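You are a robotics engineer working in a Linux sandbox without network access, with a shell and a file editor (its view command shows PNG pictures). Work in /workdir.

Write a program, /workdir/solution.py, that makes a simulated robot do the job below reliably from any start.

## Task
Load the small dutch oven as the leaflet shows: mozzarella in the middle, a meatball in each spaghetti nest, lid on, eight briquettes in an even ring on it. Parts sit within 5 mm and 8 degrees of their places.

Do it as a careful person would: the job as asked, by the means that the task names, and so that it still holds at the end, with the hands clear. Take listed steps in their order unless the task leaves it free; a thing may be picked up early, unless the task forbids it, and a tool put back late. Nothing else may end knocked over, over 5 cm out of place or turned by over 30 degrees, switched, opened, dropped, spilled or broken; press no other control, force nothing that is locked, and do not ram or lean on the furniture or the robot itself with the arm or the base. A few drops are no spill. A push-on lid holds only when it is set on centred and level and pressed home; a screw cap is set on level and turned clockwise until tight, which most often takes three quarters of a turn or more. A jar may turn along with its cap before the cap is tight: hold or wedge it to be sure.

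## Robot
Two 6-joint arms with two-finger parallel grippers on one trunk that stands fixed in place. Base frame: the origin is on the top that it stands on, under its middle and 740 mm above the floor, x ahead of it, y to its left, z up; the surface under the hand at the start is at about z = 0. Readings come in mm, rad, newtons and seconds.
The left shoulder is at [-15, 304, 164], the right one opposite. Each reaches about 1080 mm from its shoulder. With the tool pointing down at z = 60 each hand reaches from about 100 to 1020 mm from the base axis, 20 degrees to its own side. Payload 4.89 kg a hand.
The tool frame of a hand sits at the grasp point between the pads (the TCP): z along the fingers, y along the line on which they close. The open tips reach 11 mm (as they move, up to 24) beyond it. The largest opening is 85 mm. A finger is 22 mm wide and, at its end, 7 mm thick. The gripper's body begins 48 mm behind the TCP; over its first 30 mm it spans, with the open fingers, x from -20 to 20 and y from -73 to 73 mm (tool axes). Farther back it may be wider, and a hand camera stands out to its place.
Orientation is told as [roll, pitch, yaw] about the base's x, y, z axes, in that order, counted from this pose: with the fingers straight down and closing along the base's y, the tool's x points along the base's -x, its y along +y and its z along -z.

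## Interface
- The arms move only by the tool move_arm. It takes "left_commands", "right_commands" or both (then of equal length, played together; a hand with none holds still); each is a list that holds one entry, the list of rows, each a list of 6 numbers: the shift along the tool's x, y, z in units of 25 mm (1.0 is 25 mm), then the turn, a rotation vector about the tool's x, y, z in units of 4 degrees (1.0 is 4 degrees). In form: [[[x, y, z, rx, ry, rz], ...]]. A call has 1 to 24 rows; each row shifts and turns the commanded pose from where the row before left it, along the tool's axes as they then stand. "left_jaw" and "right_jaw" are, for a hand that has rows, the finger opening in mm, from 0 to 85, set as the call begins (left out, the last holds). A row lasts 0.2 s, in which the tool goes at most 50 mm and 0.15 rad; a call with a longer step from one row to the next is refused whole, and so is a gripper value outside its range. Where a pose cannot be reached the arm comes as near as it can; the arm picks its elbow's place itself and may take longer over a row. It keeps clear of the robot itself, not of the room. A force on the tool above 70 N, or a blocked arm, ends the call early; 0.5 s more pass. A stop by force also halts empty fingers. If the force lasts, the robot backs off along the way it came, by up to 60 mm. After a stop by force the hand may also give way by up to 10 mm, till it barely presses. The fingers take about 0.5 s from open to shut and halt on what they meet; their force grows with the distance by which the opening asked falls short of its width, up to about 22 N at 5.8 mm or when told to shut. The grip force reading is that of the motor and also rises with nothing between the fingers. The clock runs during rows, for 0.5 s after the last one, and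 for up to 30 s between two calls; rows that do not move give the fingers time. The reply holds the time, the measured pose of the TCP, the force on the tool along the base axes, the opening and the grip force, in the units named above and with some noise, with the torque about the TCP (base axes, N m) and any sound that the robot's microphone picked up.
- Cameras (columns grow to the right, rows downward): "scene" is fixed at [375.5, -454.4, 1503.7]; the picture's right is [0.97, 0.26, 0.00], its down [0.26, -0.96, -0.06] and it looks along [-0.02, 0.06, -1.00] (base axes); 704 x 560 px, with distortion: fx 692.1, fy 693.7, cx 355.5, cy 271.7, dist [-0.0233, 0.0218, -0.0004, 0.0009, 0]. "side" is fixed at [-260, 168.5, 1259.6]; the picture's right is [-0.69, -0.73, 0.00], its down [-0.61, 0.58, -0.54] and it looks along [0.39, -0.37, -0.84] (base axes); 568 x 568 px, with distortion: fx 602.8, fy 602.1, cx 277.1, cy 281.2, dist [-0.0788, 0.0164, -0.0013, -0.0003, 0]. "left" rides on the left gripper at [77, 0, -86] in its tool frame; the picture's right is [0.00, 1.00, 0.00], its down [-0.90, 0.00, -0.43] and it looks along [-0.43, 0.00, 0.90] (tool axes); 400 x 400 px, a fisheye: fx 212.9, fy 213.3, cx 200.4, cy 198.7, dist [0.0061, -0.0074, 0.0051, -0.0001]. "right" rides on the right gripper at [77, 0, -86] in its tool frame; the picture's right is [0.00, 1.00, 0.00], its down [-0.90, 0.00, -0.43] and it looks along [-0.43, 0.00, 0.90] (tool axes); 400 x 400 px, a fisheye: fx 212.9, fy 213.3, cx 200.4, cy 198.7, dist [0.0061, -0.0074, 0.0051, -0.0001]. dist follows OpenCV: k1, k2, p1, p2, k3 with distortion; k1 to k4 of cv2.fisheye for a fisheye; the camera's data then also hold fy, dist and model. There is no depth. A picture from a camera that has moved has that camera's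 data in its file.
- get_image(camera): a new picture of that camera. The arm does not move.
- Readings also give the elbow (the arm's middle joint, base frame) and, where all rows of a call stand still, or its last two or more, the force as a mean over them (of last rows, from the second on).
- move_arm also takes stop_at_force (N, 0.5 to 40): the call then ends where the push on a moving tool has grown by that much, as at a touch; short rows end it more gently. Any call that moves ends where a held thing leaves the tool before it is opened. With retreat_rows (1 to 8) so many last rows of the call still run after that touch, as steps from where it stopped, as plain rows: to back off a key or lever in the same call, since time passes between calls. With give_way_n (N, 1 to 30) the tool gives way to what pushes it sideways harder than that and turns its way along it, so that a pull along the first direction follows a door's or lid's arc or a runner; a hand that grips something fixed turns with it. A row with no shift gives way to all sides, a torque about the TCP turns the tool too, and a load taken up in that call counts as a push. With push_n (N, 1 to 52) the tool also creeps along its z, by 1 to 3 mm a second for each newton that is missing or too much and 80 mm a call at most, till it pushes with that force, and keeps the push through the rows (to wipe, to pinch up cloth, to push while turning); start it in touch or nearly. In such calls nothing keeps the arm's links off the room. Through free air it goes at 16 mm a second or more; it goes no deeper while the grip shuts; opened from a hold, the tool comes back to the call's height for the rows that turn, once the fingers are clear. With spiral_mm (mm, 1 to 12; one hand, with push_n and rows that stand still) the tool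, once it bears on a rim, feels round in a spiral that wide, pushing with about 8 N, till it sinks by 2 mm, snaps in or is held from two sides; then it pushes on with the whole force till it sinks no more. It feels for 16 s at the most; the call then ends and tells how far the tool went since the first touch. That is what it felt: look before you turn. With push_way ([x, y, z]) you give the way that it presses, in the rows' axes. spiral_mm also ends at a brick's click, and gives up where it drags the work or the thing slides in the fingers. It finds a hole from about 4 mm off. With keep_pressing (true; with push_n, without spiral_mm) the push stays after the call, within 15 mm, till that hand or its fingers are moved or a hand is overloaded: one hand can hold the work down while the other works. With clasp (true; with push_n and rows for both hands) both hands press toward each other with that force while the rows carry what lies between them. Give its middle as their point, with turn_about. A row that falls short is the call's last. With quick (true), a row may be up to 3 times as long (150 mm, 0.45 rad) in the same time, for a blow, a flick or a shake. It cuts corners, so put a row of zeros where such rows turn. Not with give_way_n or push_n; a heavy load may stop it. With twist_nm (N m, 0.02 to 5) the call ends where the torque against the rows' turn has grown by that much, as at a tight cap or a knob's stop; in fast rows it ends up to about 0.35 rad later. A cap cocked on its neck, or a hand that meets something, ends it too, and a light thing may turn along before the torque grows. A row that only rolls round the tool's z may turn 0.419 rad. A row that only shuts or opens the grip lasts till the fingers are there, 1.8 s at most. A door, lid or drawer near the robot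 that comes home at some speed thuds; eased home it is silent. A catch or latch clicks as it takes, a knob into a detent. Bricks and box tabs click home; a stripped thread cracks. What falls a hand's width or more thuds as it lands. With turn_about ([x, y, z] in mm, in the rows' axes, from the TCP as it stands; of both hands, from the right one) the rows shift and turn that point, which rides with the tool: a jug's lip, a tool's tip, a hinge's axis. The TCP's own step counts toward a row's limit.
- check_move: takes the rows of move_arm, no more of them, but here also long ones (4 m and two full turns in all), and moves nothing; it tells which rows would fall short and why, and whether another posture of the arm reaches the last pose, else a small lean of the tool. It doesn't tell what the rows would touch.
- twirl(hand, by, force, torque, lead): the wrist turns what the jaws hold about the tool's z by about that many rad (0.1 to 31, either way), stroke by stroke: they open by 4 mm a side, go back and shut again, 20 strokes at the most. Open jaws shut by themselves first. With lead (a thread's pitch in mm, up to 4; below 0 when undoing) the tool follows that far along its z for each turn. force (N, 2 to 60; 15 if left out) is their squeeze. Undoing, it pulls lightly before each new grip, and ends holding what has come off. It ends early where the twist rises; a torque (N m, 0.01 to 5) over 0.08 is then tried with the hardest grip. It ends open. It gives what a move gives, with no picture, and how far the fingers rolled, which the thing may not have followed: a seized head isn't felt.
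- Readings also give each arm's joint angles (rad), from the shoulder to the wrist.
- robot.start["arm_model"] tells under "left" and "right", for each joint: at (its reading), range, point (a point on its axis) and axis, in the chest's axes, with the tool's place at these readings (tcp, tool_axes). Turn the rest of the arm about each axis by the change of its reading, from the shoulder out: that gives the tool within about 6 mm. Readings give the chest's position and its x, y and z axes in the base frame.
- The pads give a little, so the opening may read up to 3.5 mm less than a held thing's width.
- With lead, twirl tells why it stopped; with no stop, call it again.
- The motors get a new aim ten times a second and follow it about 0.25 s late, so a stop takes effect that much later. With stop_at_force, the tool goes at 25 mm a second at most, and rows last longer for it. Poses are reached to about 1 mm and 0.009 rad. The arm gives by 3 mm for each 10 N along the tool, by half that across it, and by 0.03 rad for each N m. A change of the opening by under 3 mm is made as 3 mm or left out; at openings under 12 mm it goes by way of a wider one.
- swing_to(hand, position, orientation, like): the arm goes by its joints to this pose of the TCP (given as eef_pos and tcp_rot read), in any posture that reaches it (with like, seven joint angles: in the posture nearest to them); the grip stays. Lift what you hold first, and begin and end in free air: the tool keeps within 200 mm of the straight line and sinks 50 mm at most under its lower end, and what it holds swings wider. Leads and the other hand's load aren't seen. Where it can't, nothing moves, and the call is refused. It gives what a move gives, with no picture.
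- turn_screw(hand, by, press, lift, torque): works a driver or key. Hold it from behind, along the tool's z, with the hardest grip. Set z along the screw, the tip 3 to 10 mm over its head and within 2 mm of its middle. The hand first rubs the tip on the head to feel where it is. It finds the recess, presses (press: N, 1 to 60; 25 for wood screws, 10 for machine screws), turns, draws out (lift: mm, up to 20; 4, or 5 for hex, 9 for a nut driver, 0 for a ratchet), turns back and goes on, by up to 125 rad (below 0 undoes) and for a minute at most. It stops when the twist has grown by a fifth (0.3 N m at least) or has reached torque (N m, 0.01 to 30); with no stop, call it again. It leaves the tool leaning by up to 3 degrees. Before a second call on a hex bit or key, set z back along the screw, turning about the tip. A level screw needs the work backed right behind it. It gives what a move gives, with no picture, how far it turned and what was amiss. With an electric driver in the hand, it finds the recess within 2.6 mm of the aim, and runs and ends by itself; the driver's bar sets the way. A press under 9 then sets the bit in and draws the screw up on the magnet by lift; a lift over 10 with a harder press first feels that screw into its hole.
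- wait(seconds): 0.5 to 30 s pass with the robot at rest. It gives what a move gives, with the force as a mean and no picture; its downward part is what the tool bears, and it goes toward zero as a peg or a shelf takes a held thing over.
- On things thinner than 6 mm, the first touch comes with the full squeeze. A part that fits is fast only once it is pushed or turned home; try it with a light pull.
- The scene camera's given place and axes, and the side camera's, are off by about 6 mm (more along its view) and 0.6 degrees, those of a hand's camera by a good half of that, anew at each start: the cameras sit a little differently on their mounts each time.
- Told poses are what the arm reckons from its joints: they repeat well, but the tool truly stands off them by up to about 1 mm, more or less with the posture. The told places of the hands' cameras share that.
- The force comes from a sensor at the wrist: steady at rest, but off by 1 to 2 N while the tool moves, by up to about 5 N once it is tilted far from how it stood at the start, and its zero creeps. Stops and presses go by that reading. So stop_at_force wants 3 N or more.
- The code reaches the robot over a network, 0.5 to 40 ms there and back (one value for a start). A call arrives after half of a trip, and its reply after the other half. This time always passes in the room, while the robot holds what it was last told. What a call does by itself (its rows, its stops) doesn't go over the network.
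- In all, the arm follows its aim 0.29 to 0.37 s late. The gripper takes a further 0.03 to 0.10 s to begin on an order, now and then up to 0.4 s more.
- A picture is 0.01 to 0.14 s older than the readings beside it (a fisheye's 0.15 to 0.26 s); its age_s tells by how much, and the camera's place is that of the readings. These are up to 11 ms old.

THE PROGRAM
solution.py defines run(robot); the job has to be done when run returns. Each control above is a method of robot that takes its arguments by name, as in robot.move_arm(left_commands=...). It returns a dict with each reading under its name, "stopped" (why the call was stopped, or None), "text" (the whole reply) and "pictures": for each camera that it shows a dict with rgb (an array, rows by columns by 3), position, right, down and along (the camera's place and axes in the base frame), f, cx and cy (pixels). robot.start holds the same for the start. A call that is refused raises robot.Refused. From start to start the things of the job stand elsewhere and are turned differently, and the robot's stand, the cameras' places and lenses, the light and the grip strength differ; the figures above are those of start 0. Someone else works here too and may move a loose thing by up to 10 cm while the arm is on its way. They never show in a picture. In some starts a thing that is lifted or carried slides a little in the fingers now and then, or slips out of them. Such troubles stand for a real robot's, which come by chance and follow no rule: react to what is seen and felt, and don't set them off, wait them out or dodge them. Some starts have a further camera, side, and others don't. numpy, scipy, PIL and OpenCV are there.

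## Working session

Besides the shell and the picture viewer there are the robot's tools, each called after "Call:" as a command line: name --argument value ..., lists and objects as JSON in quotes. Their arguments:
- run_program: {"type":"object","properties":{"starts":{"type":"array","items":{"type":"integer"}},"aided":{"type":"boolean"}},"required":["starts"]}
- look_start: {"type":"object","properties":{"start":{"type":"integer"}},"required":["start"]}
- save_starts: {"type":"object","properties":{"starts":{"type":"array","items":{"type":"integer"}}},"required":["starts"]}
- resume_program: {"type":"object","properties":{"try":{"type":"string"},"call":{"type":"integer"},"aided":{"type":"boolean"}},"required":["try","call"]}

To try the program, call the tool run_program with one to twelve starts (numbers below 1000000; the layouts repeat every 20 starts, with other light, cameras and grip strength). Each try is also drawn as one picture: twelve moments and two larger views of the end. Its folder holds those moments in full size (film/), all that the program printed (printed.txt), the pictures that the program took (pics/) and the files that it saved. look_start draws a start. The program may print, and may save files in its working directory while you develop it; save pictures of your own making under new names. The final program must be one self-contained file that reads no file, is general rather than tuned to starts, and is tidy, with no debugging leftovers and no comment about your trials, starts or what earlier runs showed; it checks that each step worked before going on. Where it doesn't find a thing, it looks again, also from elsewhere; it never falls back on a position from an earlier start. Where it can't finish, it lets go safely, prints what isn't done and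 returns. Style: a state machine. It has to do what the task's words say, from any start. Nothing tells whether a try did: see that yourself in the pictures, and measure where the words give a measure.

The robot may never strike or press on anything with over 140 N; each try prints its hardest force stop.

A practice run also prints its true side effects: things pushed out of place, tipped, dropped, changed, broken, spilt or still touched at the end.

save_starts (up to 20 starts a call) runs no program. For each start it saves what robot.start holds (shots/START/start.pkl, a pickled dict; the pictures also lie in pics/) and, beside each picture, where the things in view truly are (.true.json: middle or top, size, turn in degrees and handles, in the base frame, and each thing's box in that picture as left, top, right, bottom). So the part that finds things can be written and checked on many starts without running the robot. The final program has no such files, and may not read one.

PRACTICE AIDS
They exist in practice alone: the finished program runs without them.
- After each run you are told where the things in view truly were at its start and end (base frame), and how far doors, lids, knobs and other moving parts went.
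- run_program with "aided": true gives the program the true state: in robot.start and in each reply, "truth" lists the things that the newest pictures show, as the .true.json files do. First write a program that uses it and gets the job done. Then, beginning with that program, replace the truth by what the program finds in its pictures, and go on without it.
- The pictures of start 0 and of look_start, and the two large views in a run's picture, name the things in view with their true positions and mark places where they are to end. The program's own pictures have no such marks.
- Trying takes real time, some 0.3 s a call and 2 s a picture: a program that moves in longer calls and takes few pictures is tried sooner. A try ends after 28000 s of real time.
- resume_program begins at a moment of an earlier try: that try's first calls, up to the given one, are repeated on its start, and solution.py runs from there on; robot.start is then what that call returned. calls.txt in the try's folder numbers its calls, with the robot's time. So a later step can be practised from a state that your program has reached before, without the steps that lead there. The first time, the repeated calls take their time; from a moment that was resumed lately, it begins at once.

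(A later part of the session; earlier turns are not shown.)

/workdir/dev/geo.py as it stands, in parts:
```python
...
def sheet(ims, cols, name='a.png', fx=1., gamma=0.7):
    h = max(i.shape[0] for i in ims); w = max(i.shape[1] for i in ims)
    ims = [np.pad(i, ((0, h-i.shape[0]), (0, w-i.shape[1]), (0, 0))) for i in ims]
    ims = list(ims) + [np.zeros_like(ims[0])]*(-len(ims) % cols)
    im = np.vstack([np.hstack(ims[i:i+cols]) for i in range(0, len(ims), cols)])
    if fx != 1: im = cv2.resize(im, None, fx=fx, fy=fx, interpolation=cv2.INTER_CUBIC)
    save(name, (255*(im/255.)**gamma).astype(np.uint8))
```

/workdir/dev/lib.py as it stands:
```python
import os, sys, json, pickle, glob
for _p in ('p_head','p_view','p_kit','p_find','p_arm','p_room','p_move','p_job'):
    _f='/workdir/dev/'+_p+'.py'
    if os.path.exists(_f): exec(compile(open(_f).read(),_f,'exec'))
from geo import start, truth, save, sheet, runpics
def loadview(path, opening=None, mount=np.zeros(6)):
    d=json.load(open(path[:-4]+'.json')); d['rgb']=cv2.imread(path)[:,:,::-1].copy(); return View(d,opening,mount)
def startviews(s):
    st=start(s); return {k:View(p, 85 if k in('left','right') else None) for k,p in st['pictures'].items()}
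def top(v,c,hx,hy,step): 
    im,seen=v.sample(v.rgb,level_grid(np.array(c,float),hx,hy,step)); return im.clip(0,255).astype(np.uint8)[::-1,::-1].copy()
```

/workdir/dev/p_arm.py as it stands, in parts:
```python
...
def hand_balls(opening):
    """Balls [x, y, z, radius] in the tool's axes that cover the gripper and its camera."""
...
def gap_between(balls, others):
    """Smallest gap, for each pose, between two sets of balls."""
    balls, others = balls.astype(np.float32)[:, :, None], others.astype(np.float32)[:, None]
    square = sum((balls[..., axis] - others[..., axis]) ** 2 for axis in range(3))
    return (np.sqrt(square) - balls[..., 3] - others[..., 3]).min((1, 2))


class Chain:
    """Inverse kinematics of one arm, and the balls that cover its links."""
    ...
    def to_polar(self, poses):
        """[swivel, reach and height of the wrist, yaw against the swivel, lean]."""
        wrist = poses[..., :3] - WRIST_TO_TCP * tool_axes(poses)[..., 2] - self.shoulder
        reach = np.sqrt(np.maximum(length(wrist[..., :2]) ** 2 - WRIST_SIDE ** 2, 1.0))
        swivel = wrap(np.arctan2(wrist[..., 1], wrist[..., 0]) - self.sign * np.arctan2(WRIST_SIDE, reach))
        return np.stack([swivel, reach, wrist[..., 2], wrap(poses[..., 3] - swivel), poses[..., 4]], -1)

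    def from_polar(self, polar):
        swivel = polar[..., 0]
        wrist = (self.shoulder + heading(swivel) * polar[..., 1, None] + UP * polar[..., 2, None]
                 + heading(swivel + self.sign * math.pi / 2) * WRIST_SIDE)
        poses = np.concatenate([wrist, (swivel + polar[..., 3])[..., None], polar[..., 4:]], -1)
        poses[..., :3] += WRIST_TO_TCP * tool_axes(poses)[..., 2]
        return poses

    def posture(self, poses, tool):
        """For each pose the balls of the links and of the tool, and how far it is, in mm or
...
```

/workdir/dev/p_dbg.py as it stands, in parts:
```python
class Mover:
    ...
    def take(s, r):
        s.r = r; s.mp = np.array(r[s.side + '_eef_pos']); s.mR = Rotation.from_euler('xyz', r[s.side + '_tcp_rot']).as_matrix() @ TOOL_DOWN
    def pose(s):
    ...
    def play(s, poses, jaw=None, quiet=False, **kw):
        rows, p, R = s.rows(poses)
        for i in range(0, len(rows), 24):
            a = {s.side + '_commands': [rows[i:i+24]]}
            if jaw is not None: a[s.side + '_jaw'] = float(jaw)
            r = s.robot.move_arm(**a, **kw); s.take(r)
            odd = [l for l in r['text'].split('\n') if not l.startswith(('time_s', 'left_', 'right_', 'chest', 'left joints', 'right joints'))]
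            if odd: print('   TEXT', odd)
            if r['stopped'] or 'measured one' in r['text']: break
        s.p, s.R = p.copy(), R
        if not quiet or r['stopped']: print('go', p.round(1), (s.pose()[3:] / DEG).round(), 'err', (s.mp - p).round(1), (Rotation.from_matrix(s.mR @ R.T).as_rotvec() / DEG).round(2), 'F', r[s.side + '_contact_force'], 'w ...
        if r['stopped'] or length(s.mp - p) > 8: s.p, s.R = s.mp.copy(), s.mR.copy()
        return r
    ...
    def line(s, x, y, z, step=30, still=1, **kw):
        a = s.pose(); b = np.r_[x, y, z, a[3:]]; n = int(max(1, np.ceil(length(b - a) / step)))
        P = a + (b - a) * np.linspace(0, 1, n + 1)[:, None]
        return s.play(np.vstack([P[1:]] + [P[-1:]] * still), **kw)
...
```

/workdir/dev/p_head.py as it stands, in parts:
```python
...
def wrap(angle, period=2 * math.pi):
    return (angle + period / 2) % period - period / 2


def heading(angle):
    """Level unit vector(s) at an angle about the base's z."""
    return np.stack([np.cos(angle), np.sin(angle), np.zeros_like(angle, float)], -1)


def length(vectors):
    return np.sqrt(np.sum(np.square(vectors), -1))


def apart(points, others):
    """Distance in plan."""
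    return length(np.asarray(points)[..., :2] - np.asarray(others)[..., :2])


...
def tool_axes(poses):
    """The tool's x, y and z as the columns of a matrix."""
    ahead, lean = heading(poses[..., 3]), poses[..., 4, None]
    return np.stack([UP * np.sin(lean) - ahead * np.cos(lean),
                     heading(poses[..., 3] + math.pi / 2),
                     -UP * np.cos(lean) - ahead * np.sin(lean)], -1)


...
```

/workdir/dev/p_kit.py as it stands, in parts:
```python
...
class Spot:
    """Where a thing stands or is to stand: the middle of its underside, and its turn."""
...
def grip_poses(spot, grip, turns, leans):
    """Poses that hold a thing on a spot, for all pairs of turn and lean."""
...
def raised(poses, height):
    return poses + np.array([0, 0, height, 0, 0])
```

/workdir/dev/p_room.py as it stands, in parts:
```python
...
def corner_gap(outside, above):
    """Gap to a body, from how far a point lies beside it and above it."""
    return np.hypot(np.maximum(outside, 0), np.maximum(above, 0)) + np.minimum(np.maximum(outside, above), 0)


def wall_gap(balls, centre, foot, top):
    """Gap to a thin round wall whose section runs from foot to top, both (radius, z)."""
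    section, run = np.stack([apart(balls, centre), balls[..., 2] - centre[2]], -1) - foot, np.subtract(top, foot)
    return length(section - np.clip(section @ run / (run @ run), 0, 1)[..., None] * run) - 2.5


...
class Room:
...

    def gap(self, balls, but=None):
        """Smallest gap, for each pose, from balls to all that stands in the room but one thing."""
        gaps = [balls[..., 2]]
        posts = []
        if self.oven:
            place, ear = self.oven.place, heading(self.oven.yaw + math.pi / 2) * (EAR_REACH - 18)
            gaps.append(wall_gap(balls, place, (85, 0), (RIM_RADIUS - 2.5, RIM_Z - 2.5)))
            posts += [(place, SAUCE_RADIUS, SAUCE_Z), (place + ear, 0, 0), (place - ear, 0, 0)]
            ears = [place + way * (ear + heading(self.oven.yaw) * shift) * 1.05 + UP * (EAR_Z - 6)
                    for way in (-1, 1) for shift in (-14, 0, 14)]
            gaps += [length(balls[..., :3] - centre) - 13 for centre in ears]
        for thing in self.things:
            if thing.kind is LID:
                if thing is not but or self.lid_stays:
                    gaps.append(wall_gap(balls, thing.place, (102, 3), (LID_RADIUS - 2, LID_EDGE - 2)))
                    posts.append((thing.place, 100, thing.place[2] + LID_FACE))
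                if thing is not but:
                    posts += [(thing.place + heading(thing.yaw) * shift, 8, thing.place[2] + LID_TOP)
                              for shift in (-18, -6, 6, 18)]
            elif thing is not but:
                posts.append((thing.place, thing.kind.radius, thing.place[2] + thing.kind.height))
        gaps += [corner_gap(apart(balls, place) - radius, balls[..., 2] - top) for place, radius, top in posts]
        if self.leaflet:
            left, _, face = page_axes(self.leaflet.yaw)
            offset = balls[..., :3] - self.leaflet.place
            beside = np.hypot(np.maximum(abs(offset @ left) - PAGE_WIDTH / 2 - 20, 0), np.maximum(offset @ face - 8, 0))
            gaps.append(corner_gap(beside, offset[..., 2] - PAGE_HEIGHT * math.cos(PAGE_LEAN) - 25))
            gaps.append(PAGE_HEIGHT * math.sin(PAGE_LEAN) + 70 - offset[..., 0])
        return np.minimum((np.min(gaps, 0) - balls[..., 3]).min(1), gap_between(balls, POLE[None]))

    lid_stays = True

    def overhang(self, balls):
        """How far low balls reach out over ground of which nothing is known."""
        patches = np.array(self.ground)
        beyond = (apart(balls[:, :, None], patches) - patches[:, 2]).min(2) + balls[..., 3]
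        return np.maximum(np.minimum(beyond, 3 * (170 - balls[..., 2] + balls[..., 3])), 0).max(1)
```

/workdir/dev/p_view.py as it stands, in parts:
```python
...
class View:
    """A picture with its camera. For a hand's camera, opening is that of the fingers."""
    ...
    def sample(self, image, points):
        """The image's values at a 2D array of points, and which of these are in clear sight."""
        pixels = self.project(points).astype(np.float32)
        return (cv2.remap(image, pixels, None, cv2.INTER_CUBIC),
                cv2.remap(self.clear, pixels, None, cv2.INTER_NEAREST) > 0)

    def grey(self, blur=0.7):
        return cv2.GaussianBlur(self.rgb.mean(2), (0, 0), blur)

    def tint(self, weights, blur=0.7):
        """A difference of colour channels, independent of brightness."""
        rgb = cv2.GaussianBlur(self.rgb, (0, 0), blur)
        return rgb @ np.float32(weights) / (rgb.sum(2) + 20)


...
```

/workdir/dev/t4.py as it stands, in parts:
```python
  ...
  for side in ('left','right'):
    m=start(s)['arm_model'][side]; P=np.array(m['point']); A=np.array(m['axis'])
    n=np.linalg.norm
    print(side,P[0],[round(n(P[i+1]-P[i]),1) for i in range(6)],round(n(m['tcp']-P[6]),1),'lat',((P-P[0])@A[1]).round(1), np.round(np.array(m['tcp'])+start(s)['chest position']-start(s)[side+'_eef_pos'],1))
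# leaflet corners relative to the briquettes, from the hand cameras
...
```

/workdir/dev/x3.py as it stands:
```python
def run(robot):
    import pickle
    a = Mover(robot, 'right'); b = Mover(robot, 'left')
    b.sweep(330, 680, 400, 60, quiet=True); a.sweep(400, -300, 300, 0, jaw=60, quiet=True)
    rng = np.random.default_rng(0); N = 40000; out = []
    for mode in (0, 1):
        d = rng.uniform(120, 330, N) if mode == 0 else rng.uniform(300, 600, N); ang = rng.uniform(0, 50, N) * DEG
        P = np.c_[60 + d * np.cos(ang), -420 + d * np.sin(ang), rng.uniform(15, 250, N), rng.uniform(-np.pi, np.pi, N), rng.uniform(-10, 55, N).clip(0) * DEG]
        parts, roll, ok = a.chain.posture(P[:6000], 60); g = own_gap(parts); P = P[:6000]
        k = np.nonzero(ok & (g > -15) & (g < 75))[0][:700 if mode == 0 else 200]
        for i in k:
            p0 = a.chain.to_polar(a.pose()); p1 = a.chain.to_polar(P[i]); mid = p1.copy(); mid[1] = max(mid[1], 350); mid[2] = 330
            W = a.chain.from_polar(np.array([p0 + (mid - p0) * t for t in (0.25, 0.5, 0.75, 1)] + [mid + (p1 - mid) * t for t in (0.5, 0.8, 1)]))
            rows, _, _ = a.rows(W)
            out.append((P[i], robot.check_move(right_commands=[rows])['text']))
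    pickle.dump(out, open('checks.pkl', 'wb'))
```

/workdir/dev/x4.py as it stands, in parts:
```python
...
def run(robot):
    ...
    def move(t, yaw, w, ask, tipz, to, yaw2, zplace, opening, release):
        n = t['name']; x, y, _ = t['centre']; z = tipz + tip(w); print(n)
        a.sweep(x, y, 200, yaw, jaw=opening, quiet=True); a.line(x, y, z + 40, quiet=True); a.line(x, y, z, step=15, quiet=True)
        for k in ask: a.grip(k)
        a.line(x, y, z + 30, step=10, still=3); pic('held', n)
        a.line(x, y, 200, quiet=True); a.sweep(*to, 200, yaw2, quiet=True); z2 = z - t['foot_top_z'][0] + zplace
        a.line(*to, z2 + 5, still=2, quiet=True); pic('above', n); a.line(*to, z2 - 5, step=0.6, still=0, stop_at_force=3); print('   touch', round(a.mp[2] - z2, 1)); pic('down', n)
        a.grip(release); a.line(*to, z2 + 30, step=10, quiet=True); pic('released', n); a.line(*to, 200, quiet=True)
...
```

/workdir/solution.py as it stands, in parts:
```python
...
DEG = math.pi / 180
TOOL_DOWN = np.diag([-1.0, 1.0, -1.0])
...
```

```bash
cd /workdir/dev; python3 - <<'E'
s=open('p_room.py').read()
a=s.index('    def gap(self'); b=s.index('        gaps += [corner_gap(apart')
s=s[:a]+'''    def gap(self, balls, taken=None):
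        """Smallest gap, for each pose, from balls to the room; they may touch what is to be taken."""
        place, ears = self.oven.place, self.oven.yaw + math.pi / 2
        gaps = [balls[..., 2], wall_gap(balls, place, (85, 0), (RIM_RADIUS - 2.5, RIM_Z - 2.5))]
        gaps += [length(balls[..., :3] - place - heading(ears + turn * DEG) * (EAR_REACH - 12) - UP * (EAR_Z - 6)) - 13
                 for turn in (-7, 7, 173, 187)]
        posts = [(place, SAUCE_RADIUS, SAUCE_Z)]
        for thing in self.things:
            if thing.kind is LID:
                gaps.append(wall_gap(balls, thing.place, (102, 3), (LID_RADIUS - 1.5, LID_EDGE - 2)))
                posts.append((thing.place, 100, thing.place[2] + LID_FACE))
                posts += [(thing.place + heading(thing.yaw) * shift, 8, thing.place[2] + LID_TOP)
                          for shift in (-18, -6, 6, 18) if thing is not taken]
            elif thing is not taken:
                posts.append((thing.place, thing.kind.radius, thing.place[2] + thing.kind.height))
'''+s[b:]
s=s.replace("    lid_stays = True\n\n","")
open('p_room.py','w').write(s)
E
cat > p_move.py <<'E'
# ---------------------------------------------------------------- moving an arm

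class Snag(Exception):
    """A step didn't go as it should."""


LEANS = np.array([0, 10, -10, 20, -20, 30, -30, 40, 50, 60, 70]) * DEG
HOVER = 35.0             # a hand stops this far above a place, to look and then to feel its way down
SIGHT_ANGLE = 13 * DEG   # between the tool's z and the line of sight to what is looked at


class Arm:
    """One arm: weighs poses, finds ways between them, moves and takes pictures."""

    def __init__(self, robot, side, room):
        self.robot, self.side, self.room = robot, side, room
        start = robot.start
        shoulder = np.array(start["arm_model"][side]["point"][0]) @ np.array(start["chest axes"])
        self.chain = Chain(shoulder + start["chest position"])
        self.other = None    # the other arm
        self.mount = None    # the camera's correction, once it is measured
        self.load = np.zeros((0, 4))
        self.read(start)
        self.rest = self.pose

    def read(self, reply):
        self.axes = Rotation.from_euler("xyz", reply[self.side + "_tcp_rot"]).as_matrix() @ TOOL_DOWN
        self.pose = np.r_[reply[self.side + "_eef_pos"], math.atan2(-self.axes[0, 1], self.axes[1, 1]),
                          math.atan2(self.axes[2, 0], -self.axes[2, 2])]
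        self.opening = float(np.clip(reply[self.side + "_gripper_width"], 0, 85))
        self.squeeze = reply[self.side + "_grasp_force"]
        self.force = np.array(reply[self.side + "_contact_force"])

    # ------------------------------------------------------------ planning

    def gaps(self, poses, tool, other_pose, taken=None):
        """For each pose the arm's ease, its links' and its hand's gap to the room, and the hand's balls."""
        links, hand, ease = self.chain.posture(poses, tool)
        other = np.concatenate(self.other.chain.posture(other_pose[None], hand_balls(85)[:10])[:2], 1)
        between = gap_between(np.concatenate([links, hand[:, :10]], 1), other) - 20
        return np.minimum(ease, between), self.room.gap(links[:, 3:]) - 6, self.room.gap(hand, taken), hand

    def cost(self, poses, opening, taken=None, heights=(0,)):
        """How awkward each pose is, and the way up from it; infinite if it can't be had."""
        flat = poses.reshape(-1, 5)
        cost = np.zeros(len(flat))
        for height in heights:
            open_ = np.isfinite(cost)
            if open_.any():
                ease, links, gap, hand = self.gaps(raised(flat[open_], height), hand_balls(opening),
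                                                   self.other.rest, taken)
                tight = np.exp(-np.maximum([ease / 20, links / 12, gap / 3], 0)).T @ [2, 3, 3]
                worse = np.where(np.min([ease, links, gap - 1], 0) < 0, np.inf, tight + self.room.overhang(hand) / 120)
                cost[open_] = np.maximum(cost[open_], worse)
        return cost.reshape(poses.shape[:-1])

    def travel(self, poses):
        """A small cost for the turn of the wrist that it takes to get to each pose."""
        return abs(self.chain.to_polar(poses)[..., 3] - self.chain.to_polar(self.pose)[3]) / 8

    def steps(self, begin, end, stride):
        """Poses, a row apart, on the way between two that is straight in polar terms."""
        begin, end = self.chain.to_polar(begin), self.chain.to_polar(end)
        change = np.diff(self.chain.from_polar(np.linspace(begin, end, 21)), axis=0) * 20
        rows = max(length(change[:, :3]).max() / stride, length(change[:, 3:]).max() / 0.125,
                   abs(end[0] - begin[0]) / 0.09)
        pace = np.r_[0.5, np.ones(max(math.ceil(rows) - 1, 0)), 0.5]
        return self.chain.from_polar(begin + (end - begin) * (np.cumsum(pace) / pace.sum())[:, None])

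    def routes(self, goal, taken):
        """Ways to a pose that clear the room: straight up, across and straight down, lowest first."""
        tool = np.concatenate([hand_balls(self.opening), self.load])
        stride = 30 if len(self.load) else 42
        levels = sorted({max(level, min(self.pose[2], goal[2])) for level in (0, 90, 130, 170, 210, 260, 330, 420)})
        for first in (None, [0, 1, 1, 1, 1], [1, 0, 1, 0, 0], [0, 1, 1, 0, 1], [1, 0, 0, 1, 0], [0, 0, 1, 1, 1], "tuck"):
            for level in levels:
                begin, end = (raised(pose, max(level - pose[2], 0)) for pose in (self.pose, goal))
                ends = self.chain.to_polar(np.array([begin, end]))
                if first == "tuck":
                    vias = [[polar[0], 380, level + 80, polar[3], 0] for polar in ends]
                else:
                    vias = [np.where(first, ends[1], ends[0])] if first else []
                corners = [self.pose, begin, *(self.chain.from_polar(np.array(via)) for via in vias), end, goal]
                legs = [(self.steps(corners[n], corners[n + 1], stride), 0.5 if n in (0, len(corners) - 2) else 14)
                        for n in range(len(corners) - 1) if length(corners[n + 1] - corners[n]) > 1e-6]
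                path = np.concatenate([self.pose[None]] + [poses for poses, _ in legs])
                margin = np.concatenate([[0.5]] + [np.full(len(poses), least) for poses, least in legs])
                ease, links, gap, _ = self.gaps(path, tool, self.other.pose, taken)
                slack = np.array([ease, links, gap - margin])
                if np.all(slack >= np.minimum(np.maximum.accumulate(slack, 1), 0) - 1):
                    yield path[1:]

    # ------------------------------------------------------------ moving

    def rows(self, poses):
        """Rows for move_arm that lead through poses from the measured one."""
        places, axes = np.vstack([self.pose[:3], poses[:, :3]]), np.concatenate([self.axes[None], tool_axes(poses)])
        shifts = np.einsum("nij,ni->nj", axes[:-1], np.diff(places, axis=0))
        turns = Rotation.from_matrix(np.einsum("nij,nik->njk", axes[:-1], axes[1:])).as_rotvec()
        return np.c_[shifts / 25, turns / (4 * DEG)].tolist()

    def send(self, rows, **options):
        """Plays rows. True if they ended at a touch that was asked for."""
        for first in range(0, len(rows), 24):
            reply = self.robot.move_arm(**{self.side + "_commands": [rows[first:first + 24]]}, **options)
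            self.read(reply)
            if reply["stopped"] and "as was asked" in reply["stopped"]:
                return True
            if reply["stopped"] or "out of reach" in reply["text"]:
                raise Snag(reply["stopped"] or "the arm fell short of a pose")
        return False

    def reachable(self, path):
        sparse = path[np.unique(np.linspace(0, len(path) - 1, 24).round().astype(int))]
        try:
            return "short" not in self.robot.check_move(**{self.side + "_commands": [self.rows(sparse)]})["text"]
        except self.robot.Refused:
            return True

    def go(self, poses, costs, hover=0.0, taken=None):
        """Goes to, or hovers over, the best of the poses to which there is a way; gives its index."""
        poses, costs = poses.reshape(-1, 5), (costs + self.travel(poses)).ravel()
        for index in np.argsort(costs)[:min(8, np.isfinite(costs).sum())]:
            for _, path in zip(range(2), self.routes(raised(poses[index], hover), taken)):
                if self.reachable(np.vstack([path, poses[index]])):
                    self.send(self.rows(np.vstack([path, path[-1], path[-1]])))
                    return index
        raise Snag("there is no free way for the " + self.side + " arm")

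    def slide(self, pose, stride, touch=None):
        """Goes straight to a near pose. True if it ended early at a touch of that many newtons."""
        change = np.r_[pose[:3] - self.pose[:3], wrap(pose[3:] - self.pose[3:])]
        count = max(math.ceil(length(change[:3]) / stride), math.ceil(length(change[3:]) / 0.03), 1)
        poses = self.pose + change * np.minimum(np.arange(1, count + 2) / count, 1)[:, None]
        return self.send(self.rows(poses), **({"stop_at_force": touch} if touch else {}))

    def jaws(self, opening):
        self.send([[0.0] * 6] * 4, **{self.side + "_jaw": float(opening)})

    def park(self):
        if length(self.pose[:3] - self.rest[:3]) > 15:
            self.go(self.rest, np.zeros(()))

    def choose_rest(self):
        """A high pose, swung as far to the arm's own side as it can go from where it is."""
        for swivel in np.arange(-60, 31, 5) * DEG * self.chain.sign:
            pose = self.chain.from_polar(np.array([swivel, 340, 510, 0, 0]))
            if self.gaps(pose[None], hand_balls(85), self.other.pose)[1][0] > 10 and any(
                    True for _ in self.routes(pose, None)):
                self.rest = pose
                return

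    # ------------------------------------------------------------ looking

    def view(self):
        picture = self.robot.get_image(camera=self.side)["pictures"][self.side]
        return View(picture, self.opening, np.zeros(6) if self.mount is None else self.mount)

    def look_at(self, point, distance, liking=lambda poses: 0):
        """A picture of a point, from as nearly above it as can be; liking adds a cost to poses."""
        poses = np.zeros((len(ANY_TURN), 7, 5))
        poses[..., 3], poses[..., 4] = np.array(ANY_TURN)[:, None], SIGHT_ANGLE + np.array([0, -13, 12, -26, 24, 36, 48]) * DEG
        sight = np.array([-math.sin(SIGHT_ANGLE), 0, math.cos(SIGHT_ANGLE)])
        poses[..., :3] = point - tool_axes(poses) @ (CAMERA_IN_TOOL + distance * sight)
        self.go(poses, self.cost(poses, self.opening) + ((poses[..., 4] - SIGHT_ANGLE) / (14 * DEG)) ** 2 + liking(poses))
        return self.view()

    def grips(self, thing, goal):
        """For each grip its poses on a thing, and the cost of each with the best way to put it on the goal."""
        options = []
        for grip in thing.kind.grips:
            takes, puts = (grip_poses(spot, grip, grip.turns, LEANS) for spot in (thing, goal))
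            cost = self.cost(takes, grip.opened, thing, (0, 25, 60, 110))
            useful = np.isfinite(cost).any(0)
            cost[:, useful] += self.put_cost(thing, grip, puts[:, useful]).min(0)
            options.append((cost + (LEANS / (25 * DEG)) ** 2, takes, grip))
        return min(options, key=lambda option: option[0].min())

    def put_cost(self, thing, grip, poses):
        return self.cost(poses, grip.opened, thing, (0, 25, 60, 110))


E
cat > t12.py <<'E'
from lib import *
import time
np.set_printoptions(precision=0,suppress=True,linewidth=200)
RM=pickle.load(open('rooms.pkl','rb')); KN={k.name:k for k in (MOZZARELLA,NEST,MEATBALL,BRIQUETTE,LID)}
class Rb: pass
def setup(s):
    o,lp,ly,T=RM[s]; R=Room(Spot(o),Spot(lp,ly),[Spot(p.copy(),y,KN[k]) for p,y,k in T]); R.ground=[[*t.place[:2],t.kind.radius+12] for t in R.things]+[[*o[:2],130]]
    rb=Rb(); rb.start=start(s); A=[Arm(rb,k,R) for k in('right','left')]; A[0].other,A[1].other=A[1],A[0]
    A[1].choose_rest(); A[1].pose=A[1].rest; A[0].choose_rest(); return R,A
def desc(A,t,g):
    out=[]
    for a in A:
        c,P,grip=a.grips(t,g); i=np.unravel_index(c.argmin(),c.shape)
        out.append('%s%.1f/%d%s'%(a.side[0],c.min(),P[i][4]/DEG+.5*np.sign(P[i][4]),'b' if grip.width==50 else '') if np.isfinite(c.min()) else '-')
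    return ','.join(out)
if __name__=='__main__':
  for s in map(int,sys.argv[1:]):
    t0=time.time(); R,A=setup(s); o=R.oven.place; line=[]
    by=lambda k:[t for t in R.things if t.kind is k and apart(t.place,o)>110]
    def do(t,g):
        line.append(t.kind.name[:2]+':'+desc(A,t,g)); t.place=g.place; t.yaw=g.yaw
    do(by(MOZZARELLA)[0],Spot(o+UP*SAUCE_Z,0,MOZZARELLA))
    for k in range(3): do(by(NEST)[0],Spot(o+UP*SAUCE_Z+heading(np.array(k*120*DEG))*NEST_RING,0,NEST))
    for k in range(3): do(by(MEATBALL)[0],Spot(o+UP*(SAUCE_Z+NEST_FLOOR+12)+heading(np.array(k*120*DEG))*NEST_RING,0,MEATBALL))
    do(by(LID)[0],Spot(o+UP*LID_SEAT,np.pi/2,LID))
    for k in range(8): do(by(BRIQUETTE)[0],Spot(o+UP*(LID_SEAT+LID_FACE)+heading(np.array(k*45*DEG))*BRIQUETTE_RING,k*45*DEG,BRIQUETTE))
    print(s,[round(a.chain.to_polar(a.rest)[0]/DEG) for a in A],' '.join(line),round(time.time()-t0,1),flush=True)
E
(python3 t12.py 0 1 2 3 4 5 6 7 8 9 > o1.txt 2>&1 &  python3 t12.py 10 11 12 13 14 15 16 17 18 19 > o2.txt 2>&1; wait); cat o1.txt o2.txt
```

```text
0 [-40, 60] mo:r0.8/-10,l1.5/20 ne:r0.5/0,l2.6/-10 ne:r1.2/-10,l2.2/-10 ne:r1.4/-20,l2.7/-20 me:r0.5/0,l1.5/-10 me:r0.9/10,l1.4/-10 me:r1.3/-10,l2.8/-20 li:-,- br:r0.7/0,- br:r2.6/0,l3.0/0 br:r2.7/0,l3.0/0 br:r3.3/0,- br:-,- br:-,- br:r4.6/0,- br:r2.8/0,- 2.6
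1 [-45, 60] mo:r0.8/-10,l0.9/-10 ne:r0.6/0,l0.7/0 ne:r0.4/0,l1.5/0 ne:r0.7/-10,l1.6/-10 me:r0.5/0,l0.4/0 me:r0.4/0,l0.6/0 me:r0.8/0,l1.6/-10 li:r1.4/10b,- br:r0.6/0,l0.7/0 br:r2.4/0,l2.6/0 br:r2.4/0,l2.6/0 br:r2.5/0,l3.1/0 br:r2.6/0,- br:r2.5/0,- br:r2.5/0,l3.2/0 br:r2.5/0,l2.7/0 3.0
2 [-60, 60] mo:r0.8/10,l3.6/30 ne:r0.5/0,- ne:r1.7/20,- ne:r1.6/20,- me:r0.9/10,l4.1/30 me:r1.5/-10,l5.9/-30 me:r2.2/-20,- li:r2.7/20b,- br:r0.6/0,- br:r2.6/0,l7.6/50 br:r2.9/0,l5.6/30 br:-,- br:-,- br:r4.3/0,- br:r2.8/0,- br:r2.5/0,- 2.0
3 [-40, 60] mo:r0.8/-10,l1.5/20 ne:r0.5/0,l2.6/-10 ne:r1.1/-10,l2.2/-10 ne:r1.4/-20,l2.5/-20 me:r0.5/0,l1.5/-10 me:r0.9/10,l1.6/-10 me:r1.4/-10,l3.2/-30 li:-,- br:r0.7/0,- br:r2.6/0,l3.1/0 br:r2.7/0,l3.0/0 br:r3.3/0,- br:-,- br:-,- br:r4.5/0,- br:r2.9/0,- 2.2
4 [-60, 60] mo:-,l2.6/30 ne:-,l1.8/-20 ne:r1.5/-20,l0.9/10 ne:r0.6/0,l0.5/0 me:r3.0/-30,l1.6/20 me:r1.2/-10,l0.9/10 me:r0.8/0,l0.7/0 li:r0.7/10b,l1.9/20b br:r0.9/0,l0.6/0 br:r2.5/0,l2.6/0 br:r2.4/0,l2.6/0 br:r2.5/0,l2.6/0 br:r3.6/0,l2.5/0 br:r2.6/0,l2.7/0 br:r2.4/0,l2.4/0 br:r2.5/0,l2.5/0 2.4
5 [-60, 60] mo:-,l2.6/30 ne:r3.1/-20,l1.5/20 ne:r7.2/50,l1.4/10 ne:r1.9/-10,l0.8/10 me:-,l2.7/-20 me:-,l2.2/-20 me:r3.5/-30,l1.8/-20 li:r1.2/20b,- br:r2.1/20,l0.6/0 br:r3.4/0,l2.6/0 br:r2.5/0,l2.6/0 br:r2.5/0,l2.6/0 br:-,l2.5/0 br:r5.8/-30,l2.4/0 br:r4.1/0,l2.5/0 br:r3.0/0,l2.5/0 1.6
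6 [-60, 60] mo:r0.8/10,l3.6/30 ne:r0.5/0,- ne:r1.8/20,- ne:r1.4/10,l6.0/40 me:r1.0/10,l4.2/-30 me:r1.6/-10,l6.2/-30 me:r1.9/20,- li:r2.6/20b,- br:r0.6/0,- br:r2.6/0,l7.9/50 br:r2.9/0,l5.6/30 br:-,- br:-,- br:r4.3/0,- br:r2.8/0,- br:r2.6/0,- 1.8
7 [-35, 60] mo:r0.7/-10,l0.8/-10 ne:r0.4/0,l0.8/0 ne:r0.7/0,l1.7/10 ne:r0.9/-10,l1.3/10 me:r0.4/0,l0.6/0 me:r0.6/0,l1.0/0 me:r0.9/-10,l1.2/-10 li:r7.1/40,- br:r0.6/0,l1.1/10 br:r2.6/0,l2.5/0 br:r2.6/0,l2.4/0 br:r2.7/0,l3.5/0 br:r3.3/0,- br:r2.9/0,- br:r2.9/0,- br:r2.6/0,l3.1/0 2.3
8 [-60, 60] mo:r0.8/-10,l3.6/30 ne:r0.5/0,- ne:r1.7/20,- ne:r1.3/-10,l5.7/40 me:r0.7/0,l3.9/30 me:r1.1/10,l5.6/-30 me:r1.8/20,l9.8/60 li:r3.2/20b,- br:r0.6/0,- br:r2.6/0,l7.6/50 br:r2.9/0,l5.6/30 br:-,- br:-,- br:r4.3/0,- br:r2.8/0,- br:r3.8/0,- 2.0
9 [-10, 60] mo:r0.9/-10,l0.8/-10 ne:r1.3/-10,l0.8/10 ne:r0.7/0,l1.4/10 ne:r1.1/-10,l1.4/-10 me:r0.7/0,l0.8/10 me:r0.6/0,l0.7/0 me:r1.0/-10,l1.5/10 li:r3.7/30b,- br:r0.7/0,l1.5/20 br:r2.4/0,l2.4/0 br:r2.4/0,l2.4/0 br:r2.6/0,l2.9/0 br:r3.5/0,- br:r4.7/0,l3.8/0 br:r5.7/0,- br:r3.1/0,- 2.4
10 [-60, 60] mo:-,l2.5/30 ne:r2.3/-20,l1.1/-10 ne:r2.2/-20,l1.0/10 ne:r1.3/-10,l0.7/10 me:-,l2.2/-20 me:-,l1.9/-20 me:r2.8/-20,l1.3/10 li:r0.3/10b,l0.7/-10b br:r1.6/-10,l0.6/0 br:r2.9/0,l2.6/0 br:r2.5/0,l2.6/0 br:r2.5/0,l2.6/0 br:r4.3/30,l2.5/0 br:r4.1/0,l2.4/0 br:r2.7/0,l2.4/0 br:r2.6/0,l2.5/0 1.9
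11 [-35, 60] mo:r0.7/-10,l1.0/-10 ne:r0.5/0,l1.2/0 ne:r0.9/-10,l1.8/-10 ne:r1.2/-10,l1.6/20 me:r0.5/0,l1.0/-10 me:r0.8/0,l1.2/-10 me:r1.1/-10,l2.1/-10 li:-,- br:r0.7/0,l1.9/10 br:r2.4/0,l2.8/0 br:r2.4/0,l2.7/0 br:r2.6/0,- br:-,- br:-,- br:r3.8/0,- br:r2.8/0,- 2.4
12 [-60, 60] mo:r0.9/10,l3.7/30 ne:r0.7/0,- ne:r1.8/20,- ne:r1.9/20,- me:r1.3/10,l4.3/-30 me:r2.1/20,- me:r3.2/-30,- li:r4.2/-30,- br:r0.6/0,- br:r2.6/0,l7.6/50 br:r2.9/0,l5.6/30 br:-,- br:-,- br:r4.2/0,- br:r2.8/0,- br:r2.5/0,- 2.1
13 [-60, 60] mo:-,l2.3/20 ne:r7.0/50,l1.3/10 ne:r0.9/-10,l0.7/10 ne:r0.6/0,l0.5/0 me:r3.3/-30,l1.6/20 me:r1.5/-20,l1.0/10 me:r0.9/-10,l0.8/0 li:r0.3/10,l2.0/-10 br:r0.9/0,l0.6/0 br:r2.5/0,l2.6/0 br:r2.4/0,l2.6/0 br:r2.5/0,l2.6/0 br:r3.5/0,l2.5/0 br:r2.6/0,l2.7/0 br:r2.4/0,l2.4/0 br:r2.5/0,l2.5/0 2.1
14 [-60, 60] mo:r0.9/10,l3.7/30 ne:r0.6/0,- ne:r1.7/20,- ne:r1.3/10,l5.8/40 me:r1.2/-10,l4.2/-30 me:r1.7/20,- me:r1.8/20,- li:r2.7/20,- br:r0.6/0,- br:r2.6/0,l7.7/50 br:r2.8/0,l5.6/30 br:-,- br:-,- br:r4.2/0,- br:r2.8/0,- br:r2.7/0,- 2.2
15 [-60, 60] mo:-,l3.1/30 ne:-,l1.6/-20 ne:-,l1.5/20 ne:r2.4/-20,l0.9/10 me:-,l3.0/30 me:-,l2.4/-20 me:r3.9/-30,l1.8/20 li:r1.2/20b,- br:r1.8/20,l0.6/0 br:r3.1/0,l2.6/0 br:r2.5/0,l2.6/0 br:r2.5/0,l2.6/0 br:-,l2.5/0 br:r4.2/0,l2.4/0 br:r4.1/30,l2.4/0 br:r3.4/0,l2.5/0 1.7
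16 [-60, 60] mo:r3.2/-20,l1.1/-10 ne:r0.9/-10,l0.8/-10 ne:r0.4/0,l0.7/0 ne:r0.6/-10,l1.0/-10 me:r0.9/-10,l0.8/0 me:r0.5/0,l0.5/0 me:r0.7/0,l1.2/-10 li:r1.0/10,- br:r0.6/0,l0.6/0 br:r2.5/0,l2.5/0 br:r2.4/0,l2.5/0 br:r2.5/0,l2.8/0 br:r2.5/0,- br:r2.5/0,- br:r2.4/0,l3.3/0 br:r2.5/0,l2.5/0 2.3
17 [-60, 60] mo:r0.9/10,l3.6/30 ne:r0.7/0,- ne:r1.8/20,- ne:r1.9/20,- me:r1.3/10,l4.3/-30 me:r2.1/20,- me:r3.4/-30,- li:r4.8/-30,- br:r0.6/0,- br:r2.6/0,l7.8/50 br:r2.8/0,l5.7/30 br:-,- br:-,- br:r4.3/0,- br:r2.8/0,- br:r2.6/0,- 1.6
18 [-60, 60] mo:-,l1.4/20 ne:r1.0/-10,l0.7/-10 ne:r0.6/-10,l0.7/10 ne:r0.5/0,l0.5/0 me:r1.8/-20,l1.0/10 me:r0.9/-10,l0.7/0 me:r0.6/0,l0.6/0 li:r0.5/10b,l2.0/-20b br:r0.8/0,l0.6/0 br:r2.4/0,l2.6/0 br:r2.4/0,l2.6/0 br:r2.5/0,l2.6/0 br:r3.4/0,l2.5/0 br:r2.5/0,l2.7/0 br:r2.5/0,l2.5/0 br:r2.5/0,l2.5/0 2.2
19 [-60, 60] mo:-,l2.3/20 ne:r7.2/50,l1.4/-20 ne:r0.8/-10,l0.7/10 ne:r0.5/0,l0.5/0 me:r3.1/-30,l1.4/10 me:r1.1/-10,l0.9/10 me:r0.8/0,l0.7/0 li:r0.3/10b,l1.2/20 br:r0.7/0,l0.6/0 br:r2.4/0,l2.6/0 br:r2.4/0,l2.6/0 br:r2.5/0,l2.7/0 br:r2.8/0,l2.5/0 br:r2.5/0,l2.7/0 br:r2.4/0,l2.4/0 br:r2.5/0,l2.5/0 2.1
```

```bash
cd /workdir/dev; cat > t13.py <<'E'
from t12 import *
for s in (0,3,11,9):
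    R,A=setup(s); a=A[0]; t=[t for t in R.things if t.kind is LID][0]; g=Spot(R.oven.place+UP*LID_SEAT,np.pi/2,LID)
    print('layout',s,t.place,t.yaw/DEG)
    for grip in LID.grips:
      for nm,sp in (('take',t),('put',g)):
        P=grip_poses(sp,grip,grip.turns,np.array([20,30,40,50,60,70])*DEG)
        for row in P:
            e,l,h,_=a.gaps(row,hand_balls(grip.opened),A[1].rest,t); pol=a.chain.to_polar(row)
            if (pol[:,0]>-1.05).any(): print(nm,grip.width,'yaw',round(wrap(row[0,3])/DEG),'sw',pol[:,0]/DEG,'reach',pol[:,1],'ease',e,'links',l,'hand',h)
E
python3 t13.py | sed 's/\. */ /g'
```

```text
layout 0 [ 244 -683 0 ] 104 0
put 13 0 yaw 90 sw [-6 2 10 15 20 23 ] reach [251 270 291 311 328 342 ] ease [ 57 39 15 -5 -24 -41 ] links [71 71 71 71 71 71 ] hand [79 80 78 65 49 33 ]
put 13 0 yaw -90 sw [-43 -50 -55 -58 -61 -62 ] reach [237 250 267 285 301 313 ] ease [45 37 31 26 23 21 ] links [ 12 1 -6 -10 -13 -15 ] hand [79 80 78 65 49 33 ]
take 50 0 yaw 14 sw [-64 -58 -53 -49 -46 -44 ] reach [334 359 383 405 424 438 ] ease [ 45 24 5 -12 -23 -28 ] links [-17 -10 -3 3 8 4 ] hand [20 19 19 19 20 15 ]
put 50 0 yaw -180 sw [-42 -63 -79 -75 -68 -57 ] reach [121 46 1 1 1 1 ] ease [ -19 -94 -139 -139 -139 -196 ] links [ -51 -117 -85 -82 -163 -330 ] hand [65 65 65 63 48 32 ]
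put 50 0 yaw 0 sw [-19 -17 -16 -15 -14 -13 ] reach [322 364 401 433 459 478 ] ease [71 69 67 66 65 65 ] links [ 60 64 67 69 20 -19 ] hand [65 65 65 63 48 32 ]
layout 3 [ 257 -683 0 ] 159 0
take 13 0 yaw -21 sw [-66 -62 -59 -57 -55 -54 ] reach [381 419 453 483 508 525 ] ease [45 36 31 29 29 32 ] links [-18 -15 -11 -9 -6 -5 ] hand [17 17 17 17 18 15 ]
put 13 0 yaw 90 sw [-6 2 10 15 20 23 ] reach [251 270 291 311 328 342 ] ease [ 57 39 16 -5 -24 -41 ] links [71 71 71 71 71 71 ] hand [79 80 78 65 49 33 ]
put 13 0 yaw -90 sw [-43 -50 -55 -58 -61 -62 ] reach [237 251 268 285 301 313 ] ease [46 37 31 26 23 21 ] links [ 12 1 -6 -10 -13 -15 ] hand [79 80 78 65 49 33 ]
take 50 0 yaw 69 sw [-66 -60 -53 -47 -42 -38 ] reach [260 249 244 244 247 250 ] ease [ 13 -4 -12 -7 12 -8 ] links [-18 -12 -3 -7 -40 -56 ] hand [ 20 19 19 19 -4 -31 ]
put 50 0 yaw -180 sw [-42 -63 -79 -75 -68 -58 ] reach [121 47 1 1 1 1 ] ease [ -19 -93 -139 -139 -139 -195 ] links [ -51 -118 -85 -81 -163 -330 ] hand [65 65 65 63 48 32 ]
put 50 0 yaw 0 sw [-19 -17 -16 -15 -14 -13 ] reach [322 364 401 433 459 478 ] ease [71 69 67 66 65 65 ] links [ 60 64 68 46 -4 -43 ] hand [65 65 65 63 48 32 ]
layout 11 [ 226 -663 0 ] 171 0
take 13 0 yaw -9 sw [-68 -62 -58 -55 -53 -51 ] reach [332 367 399 427 451 468 ] ease [39 25 15 9 7 10 ] links [-20 -18 -15 -13 -10 -9 ] hand [17 17 17 17 18 15 ]
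put 13 0 yaw 90 sw [ 5 12 19 24 27 30 ] reach [275 300 324 347 366 381 ] ease [ 51 28 6 -12 -26 -33 ] links [71 71 71 71 71 71 ] hand [79 80 78 65 49 33 ]
put 13 0 yaw -90 sw [-34 -42 -48 -52 -55 -58 ] reach [228 234 245 258 271 281 ] ease [42 29 18 11 6 4 ] links [ 17 4 -5 -10 -13 -15 ] hand [79 80 78 65 49 33 ]
take 50 0 yaw 81 sw [-76 -70 -64 -57 -51 -45 ] reach [199 176 161 153 151 152 ] ease [-38 -67 -77 -79 -85 -70 ] links [-22 -21 -19 -24 -33 -50 ] hand [20 19 19 19 20 15 ]
put 50 0 yaw -180 sw [-23 -32 -56 -46 -35 -24 ] reach [138 81 1 1 1 1 ] ease [  -2 -59 -139 -139 -139 -220 ] links [  38 17 -98 -78 -159 -348 ] hand [65 65 65 63 48 32 ]
put 50 0 yaw 0 sw [-11 -10 -9 -8 -8 -7 ] reach [329 370 407 438 464 483 ] ease [74 72 72 71 71 70 ] links [ 62 65 67 68 28 -11 ] hand [65 65 65 63 48 32 ]
layout 9 [ 286 -589 0 ] 145 0
take 13 0 yaw -35 sw [-58 -55 -54 -53 -52 -51 ] reach [342 384 422 454 480 499 ] ease [69 67 65 64 63 62 ] links [-21 -21 -21 -21 -21 -21 ] hand [17 17 17 17 18 15 ]
put 13 0 yaw 90 sw [26 33 37 41 43 45 ] reach [305 339 370 398 421 438 ] ease [39 22 10 3 1 3 ] links [71 71 71 71 71 71 ] hand [79 80 78 65 49 33 ]
put 13 0 yaw -90 sw [-14 -26 -36 -44 -50 -54 ] reach [187 172 167 168 173 179 ] ease [ 22 -4 -26 -41 -52 -58 ] links [ 10 -7 -16 -20 -21 -21 ] hand [79 80 78 65 49 33 ]
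take 50 0 yaw 55 sw [-47 -39 -32 -26 -22 -19 ] reach [259 273 290 307 322 334 ] ease [ 17 21 25 5 -14 -34 ] links [-21 -18 -13 -7 -1 3 ] hand [20 19 19 19 20 15 ]
put 50 0 yaw -180 sw [14 18 24 31 38 45 ] reach [166 138 118 108 105 106 ] ease [   6 -15 -55 -90 -104 -117 ] links [65 71 71 71 71 48 ] hand [65 65 65 63 48 32 ]
put 50 0 yaw 0 sw [7 6 5 5 5 5 ] reach [316 353 387 416 440 458 ] ease [79 80 80 81 81 81 ] links [50 48 47 46 33 -6 ] hand [65 65 65 63 48 32 ]
```

```bash
cd /workdir/dev
cat > t14.py <<'E'
from t12 import *
np.set_printoptions(precision=3,suppress=True,linewidth=200)
S={}; ims=[]
for s in range(20):
    R,A=setup(s); V=startviews(s)
    for cam in ('right','left','scene'):
        v=V[cam]; F=np.dstack([v.tint((1,-1,0)),v.tint((0,1,-1)),np.log(v.grey()+8)]); wb=np.median(F[v.clear>0],0)
        vis=[t for t in json.load(open(f'/workdir/shots/{s}/pics/000_{cam}.true.json'))['things'] if 'box' in t]
        for t in R.things:
            if t.kind is LID or not any(apart(t.place,np.array(q['centre']))<2 for q in vis): continue
            c=t.place+UP*t.kind.height*.7; r=t.kind.radius
            a,se=v.sample(F,c+AROUND[None]*np.array([.2,.5] if t.kind is not NEST else [.7,.85])[:,None,None]*r); b,s2=v.sample(F,t.place+UP*8+AROUND[None]*np.array([r+7,r+10.])[:,None,None])
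            if se.all() and s2.mean()>.7 and (t.place-v.place)[2]/length(t.place-v.place)<-.7:
                a=np.median(a.reshape(-1,3),0); b=np.median(b[s2],0); S.setdefault((t.kind.name,cam!='scene'),[]).append(np.r_[a-wb,a-b])
        if cam!='scene':
            m=[t for t in R.things if t.kind is MOZZARELLA][0]
            if v.sample(F,m.place[None,None])[1].all(): ims.append(top(v,m.place+UP*11,50,50,.5))
        a,se=v.sample(F,R.oven.place+UP*33+AROUND[None]*np.array([20,40.])[:,None,None])
        if se.all() and cam=='right': S.setdefault(('sauce',True),[]).append(np.r_[np.median(a.reshape(-1,3),0)-wb,wb])
for k,v in sorted(S.items()):
    v=np.array(v); print(k,len(v)); print(np.percentile(v,[3,50,97],axis=0))
sheet(ims,7,gamma=1)
E
python3 t14.py
```

```text
('briquette', False) 160
[[-0.011 -0.009 -1.139 -0.    -0.002 -0.569]
 [ 0.002 -0.001 -0.955  0.013  0.004 -0.299]
 [ 0.012  0.006 -0.364  0.02   0.012  0.046]]
('briquette', True) 269
[[-0.003 -0.016 -0.825  0.009 -0.005 -0.567]
 [ 0.003 -0.003 -0.667  0.015  0.007 -0.243]
 [ 0.009  0.003 -0.533  0.022  0.013  0.016]]
('meatball', False) 59
[[-0.013 -0.009 -0.716 -0.009 -0.008 -0.908]
 [ 0.075  0.043 -0.401  0.079  0.043 -0.591]
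 [ 0.137  0.072  0.428  0.14   0.07   0.077]]
('meatball', True) 36
[[ 0.114  0.056 -0.631  0.109  0.051 -0.925]
 [ 0.13   0.068 -0.287  0.129  0.067 -0.689]
 [ 0.138  0.076  0.05   0.14   0.076 -0.42 ]]
('mozzarella', False) 20
[[-0.01  -0.001 -0.021 -0.006 -0.002 -0.324]
 [ 0.004  0.017  0.337  0.006  0.016  0.14 ]
 [ 0.009  0.025  0.543  0.009  0.02   0.323]]
('mozzarella', True) 10
[[0.001 0.012 0.485 0.003 0.009 0.178]
 [0.007 0.016 0.648 0.008 0.013 0.238]
 [0.01  0.025 0.718 0.01  0.019 0.408]]
('nest', False) 60
[[ 0.009  0.015 -0.453  0.006  0.006 -0.385]
 [ 0.068  0.11   0.025  0.065  0.102 -0.102]
 [ 0.079  0.13   0.266  0.075  0.119  0.09 ]]
('nest', True) 77
[[ 0.06   0.095 -0.176  0.056  0.088 -0.413]
 [ 0.077  0.129  0.14   0.072  0.118 -0.207]
 [ 0.088  0.14   0.336  0.084  0.127 -0.045]]
('sauce', True) 19
[[ 0.16   0.009 -0.444 -0.015 -0.015  4.574]
 [ 0.195  0.02  -0.327 -0.002  0.007  4.863]
 [ 0.236  0.033 -0.166  0.009  0.02   4.992]]
```

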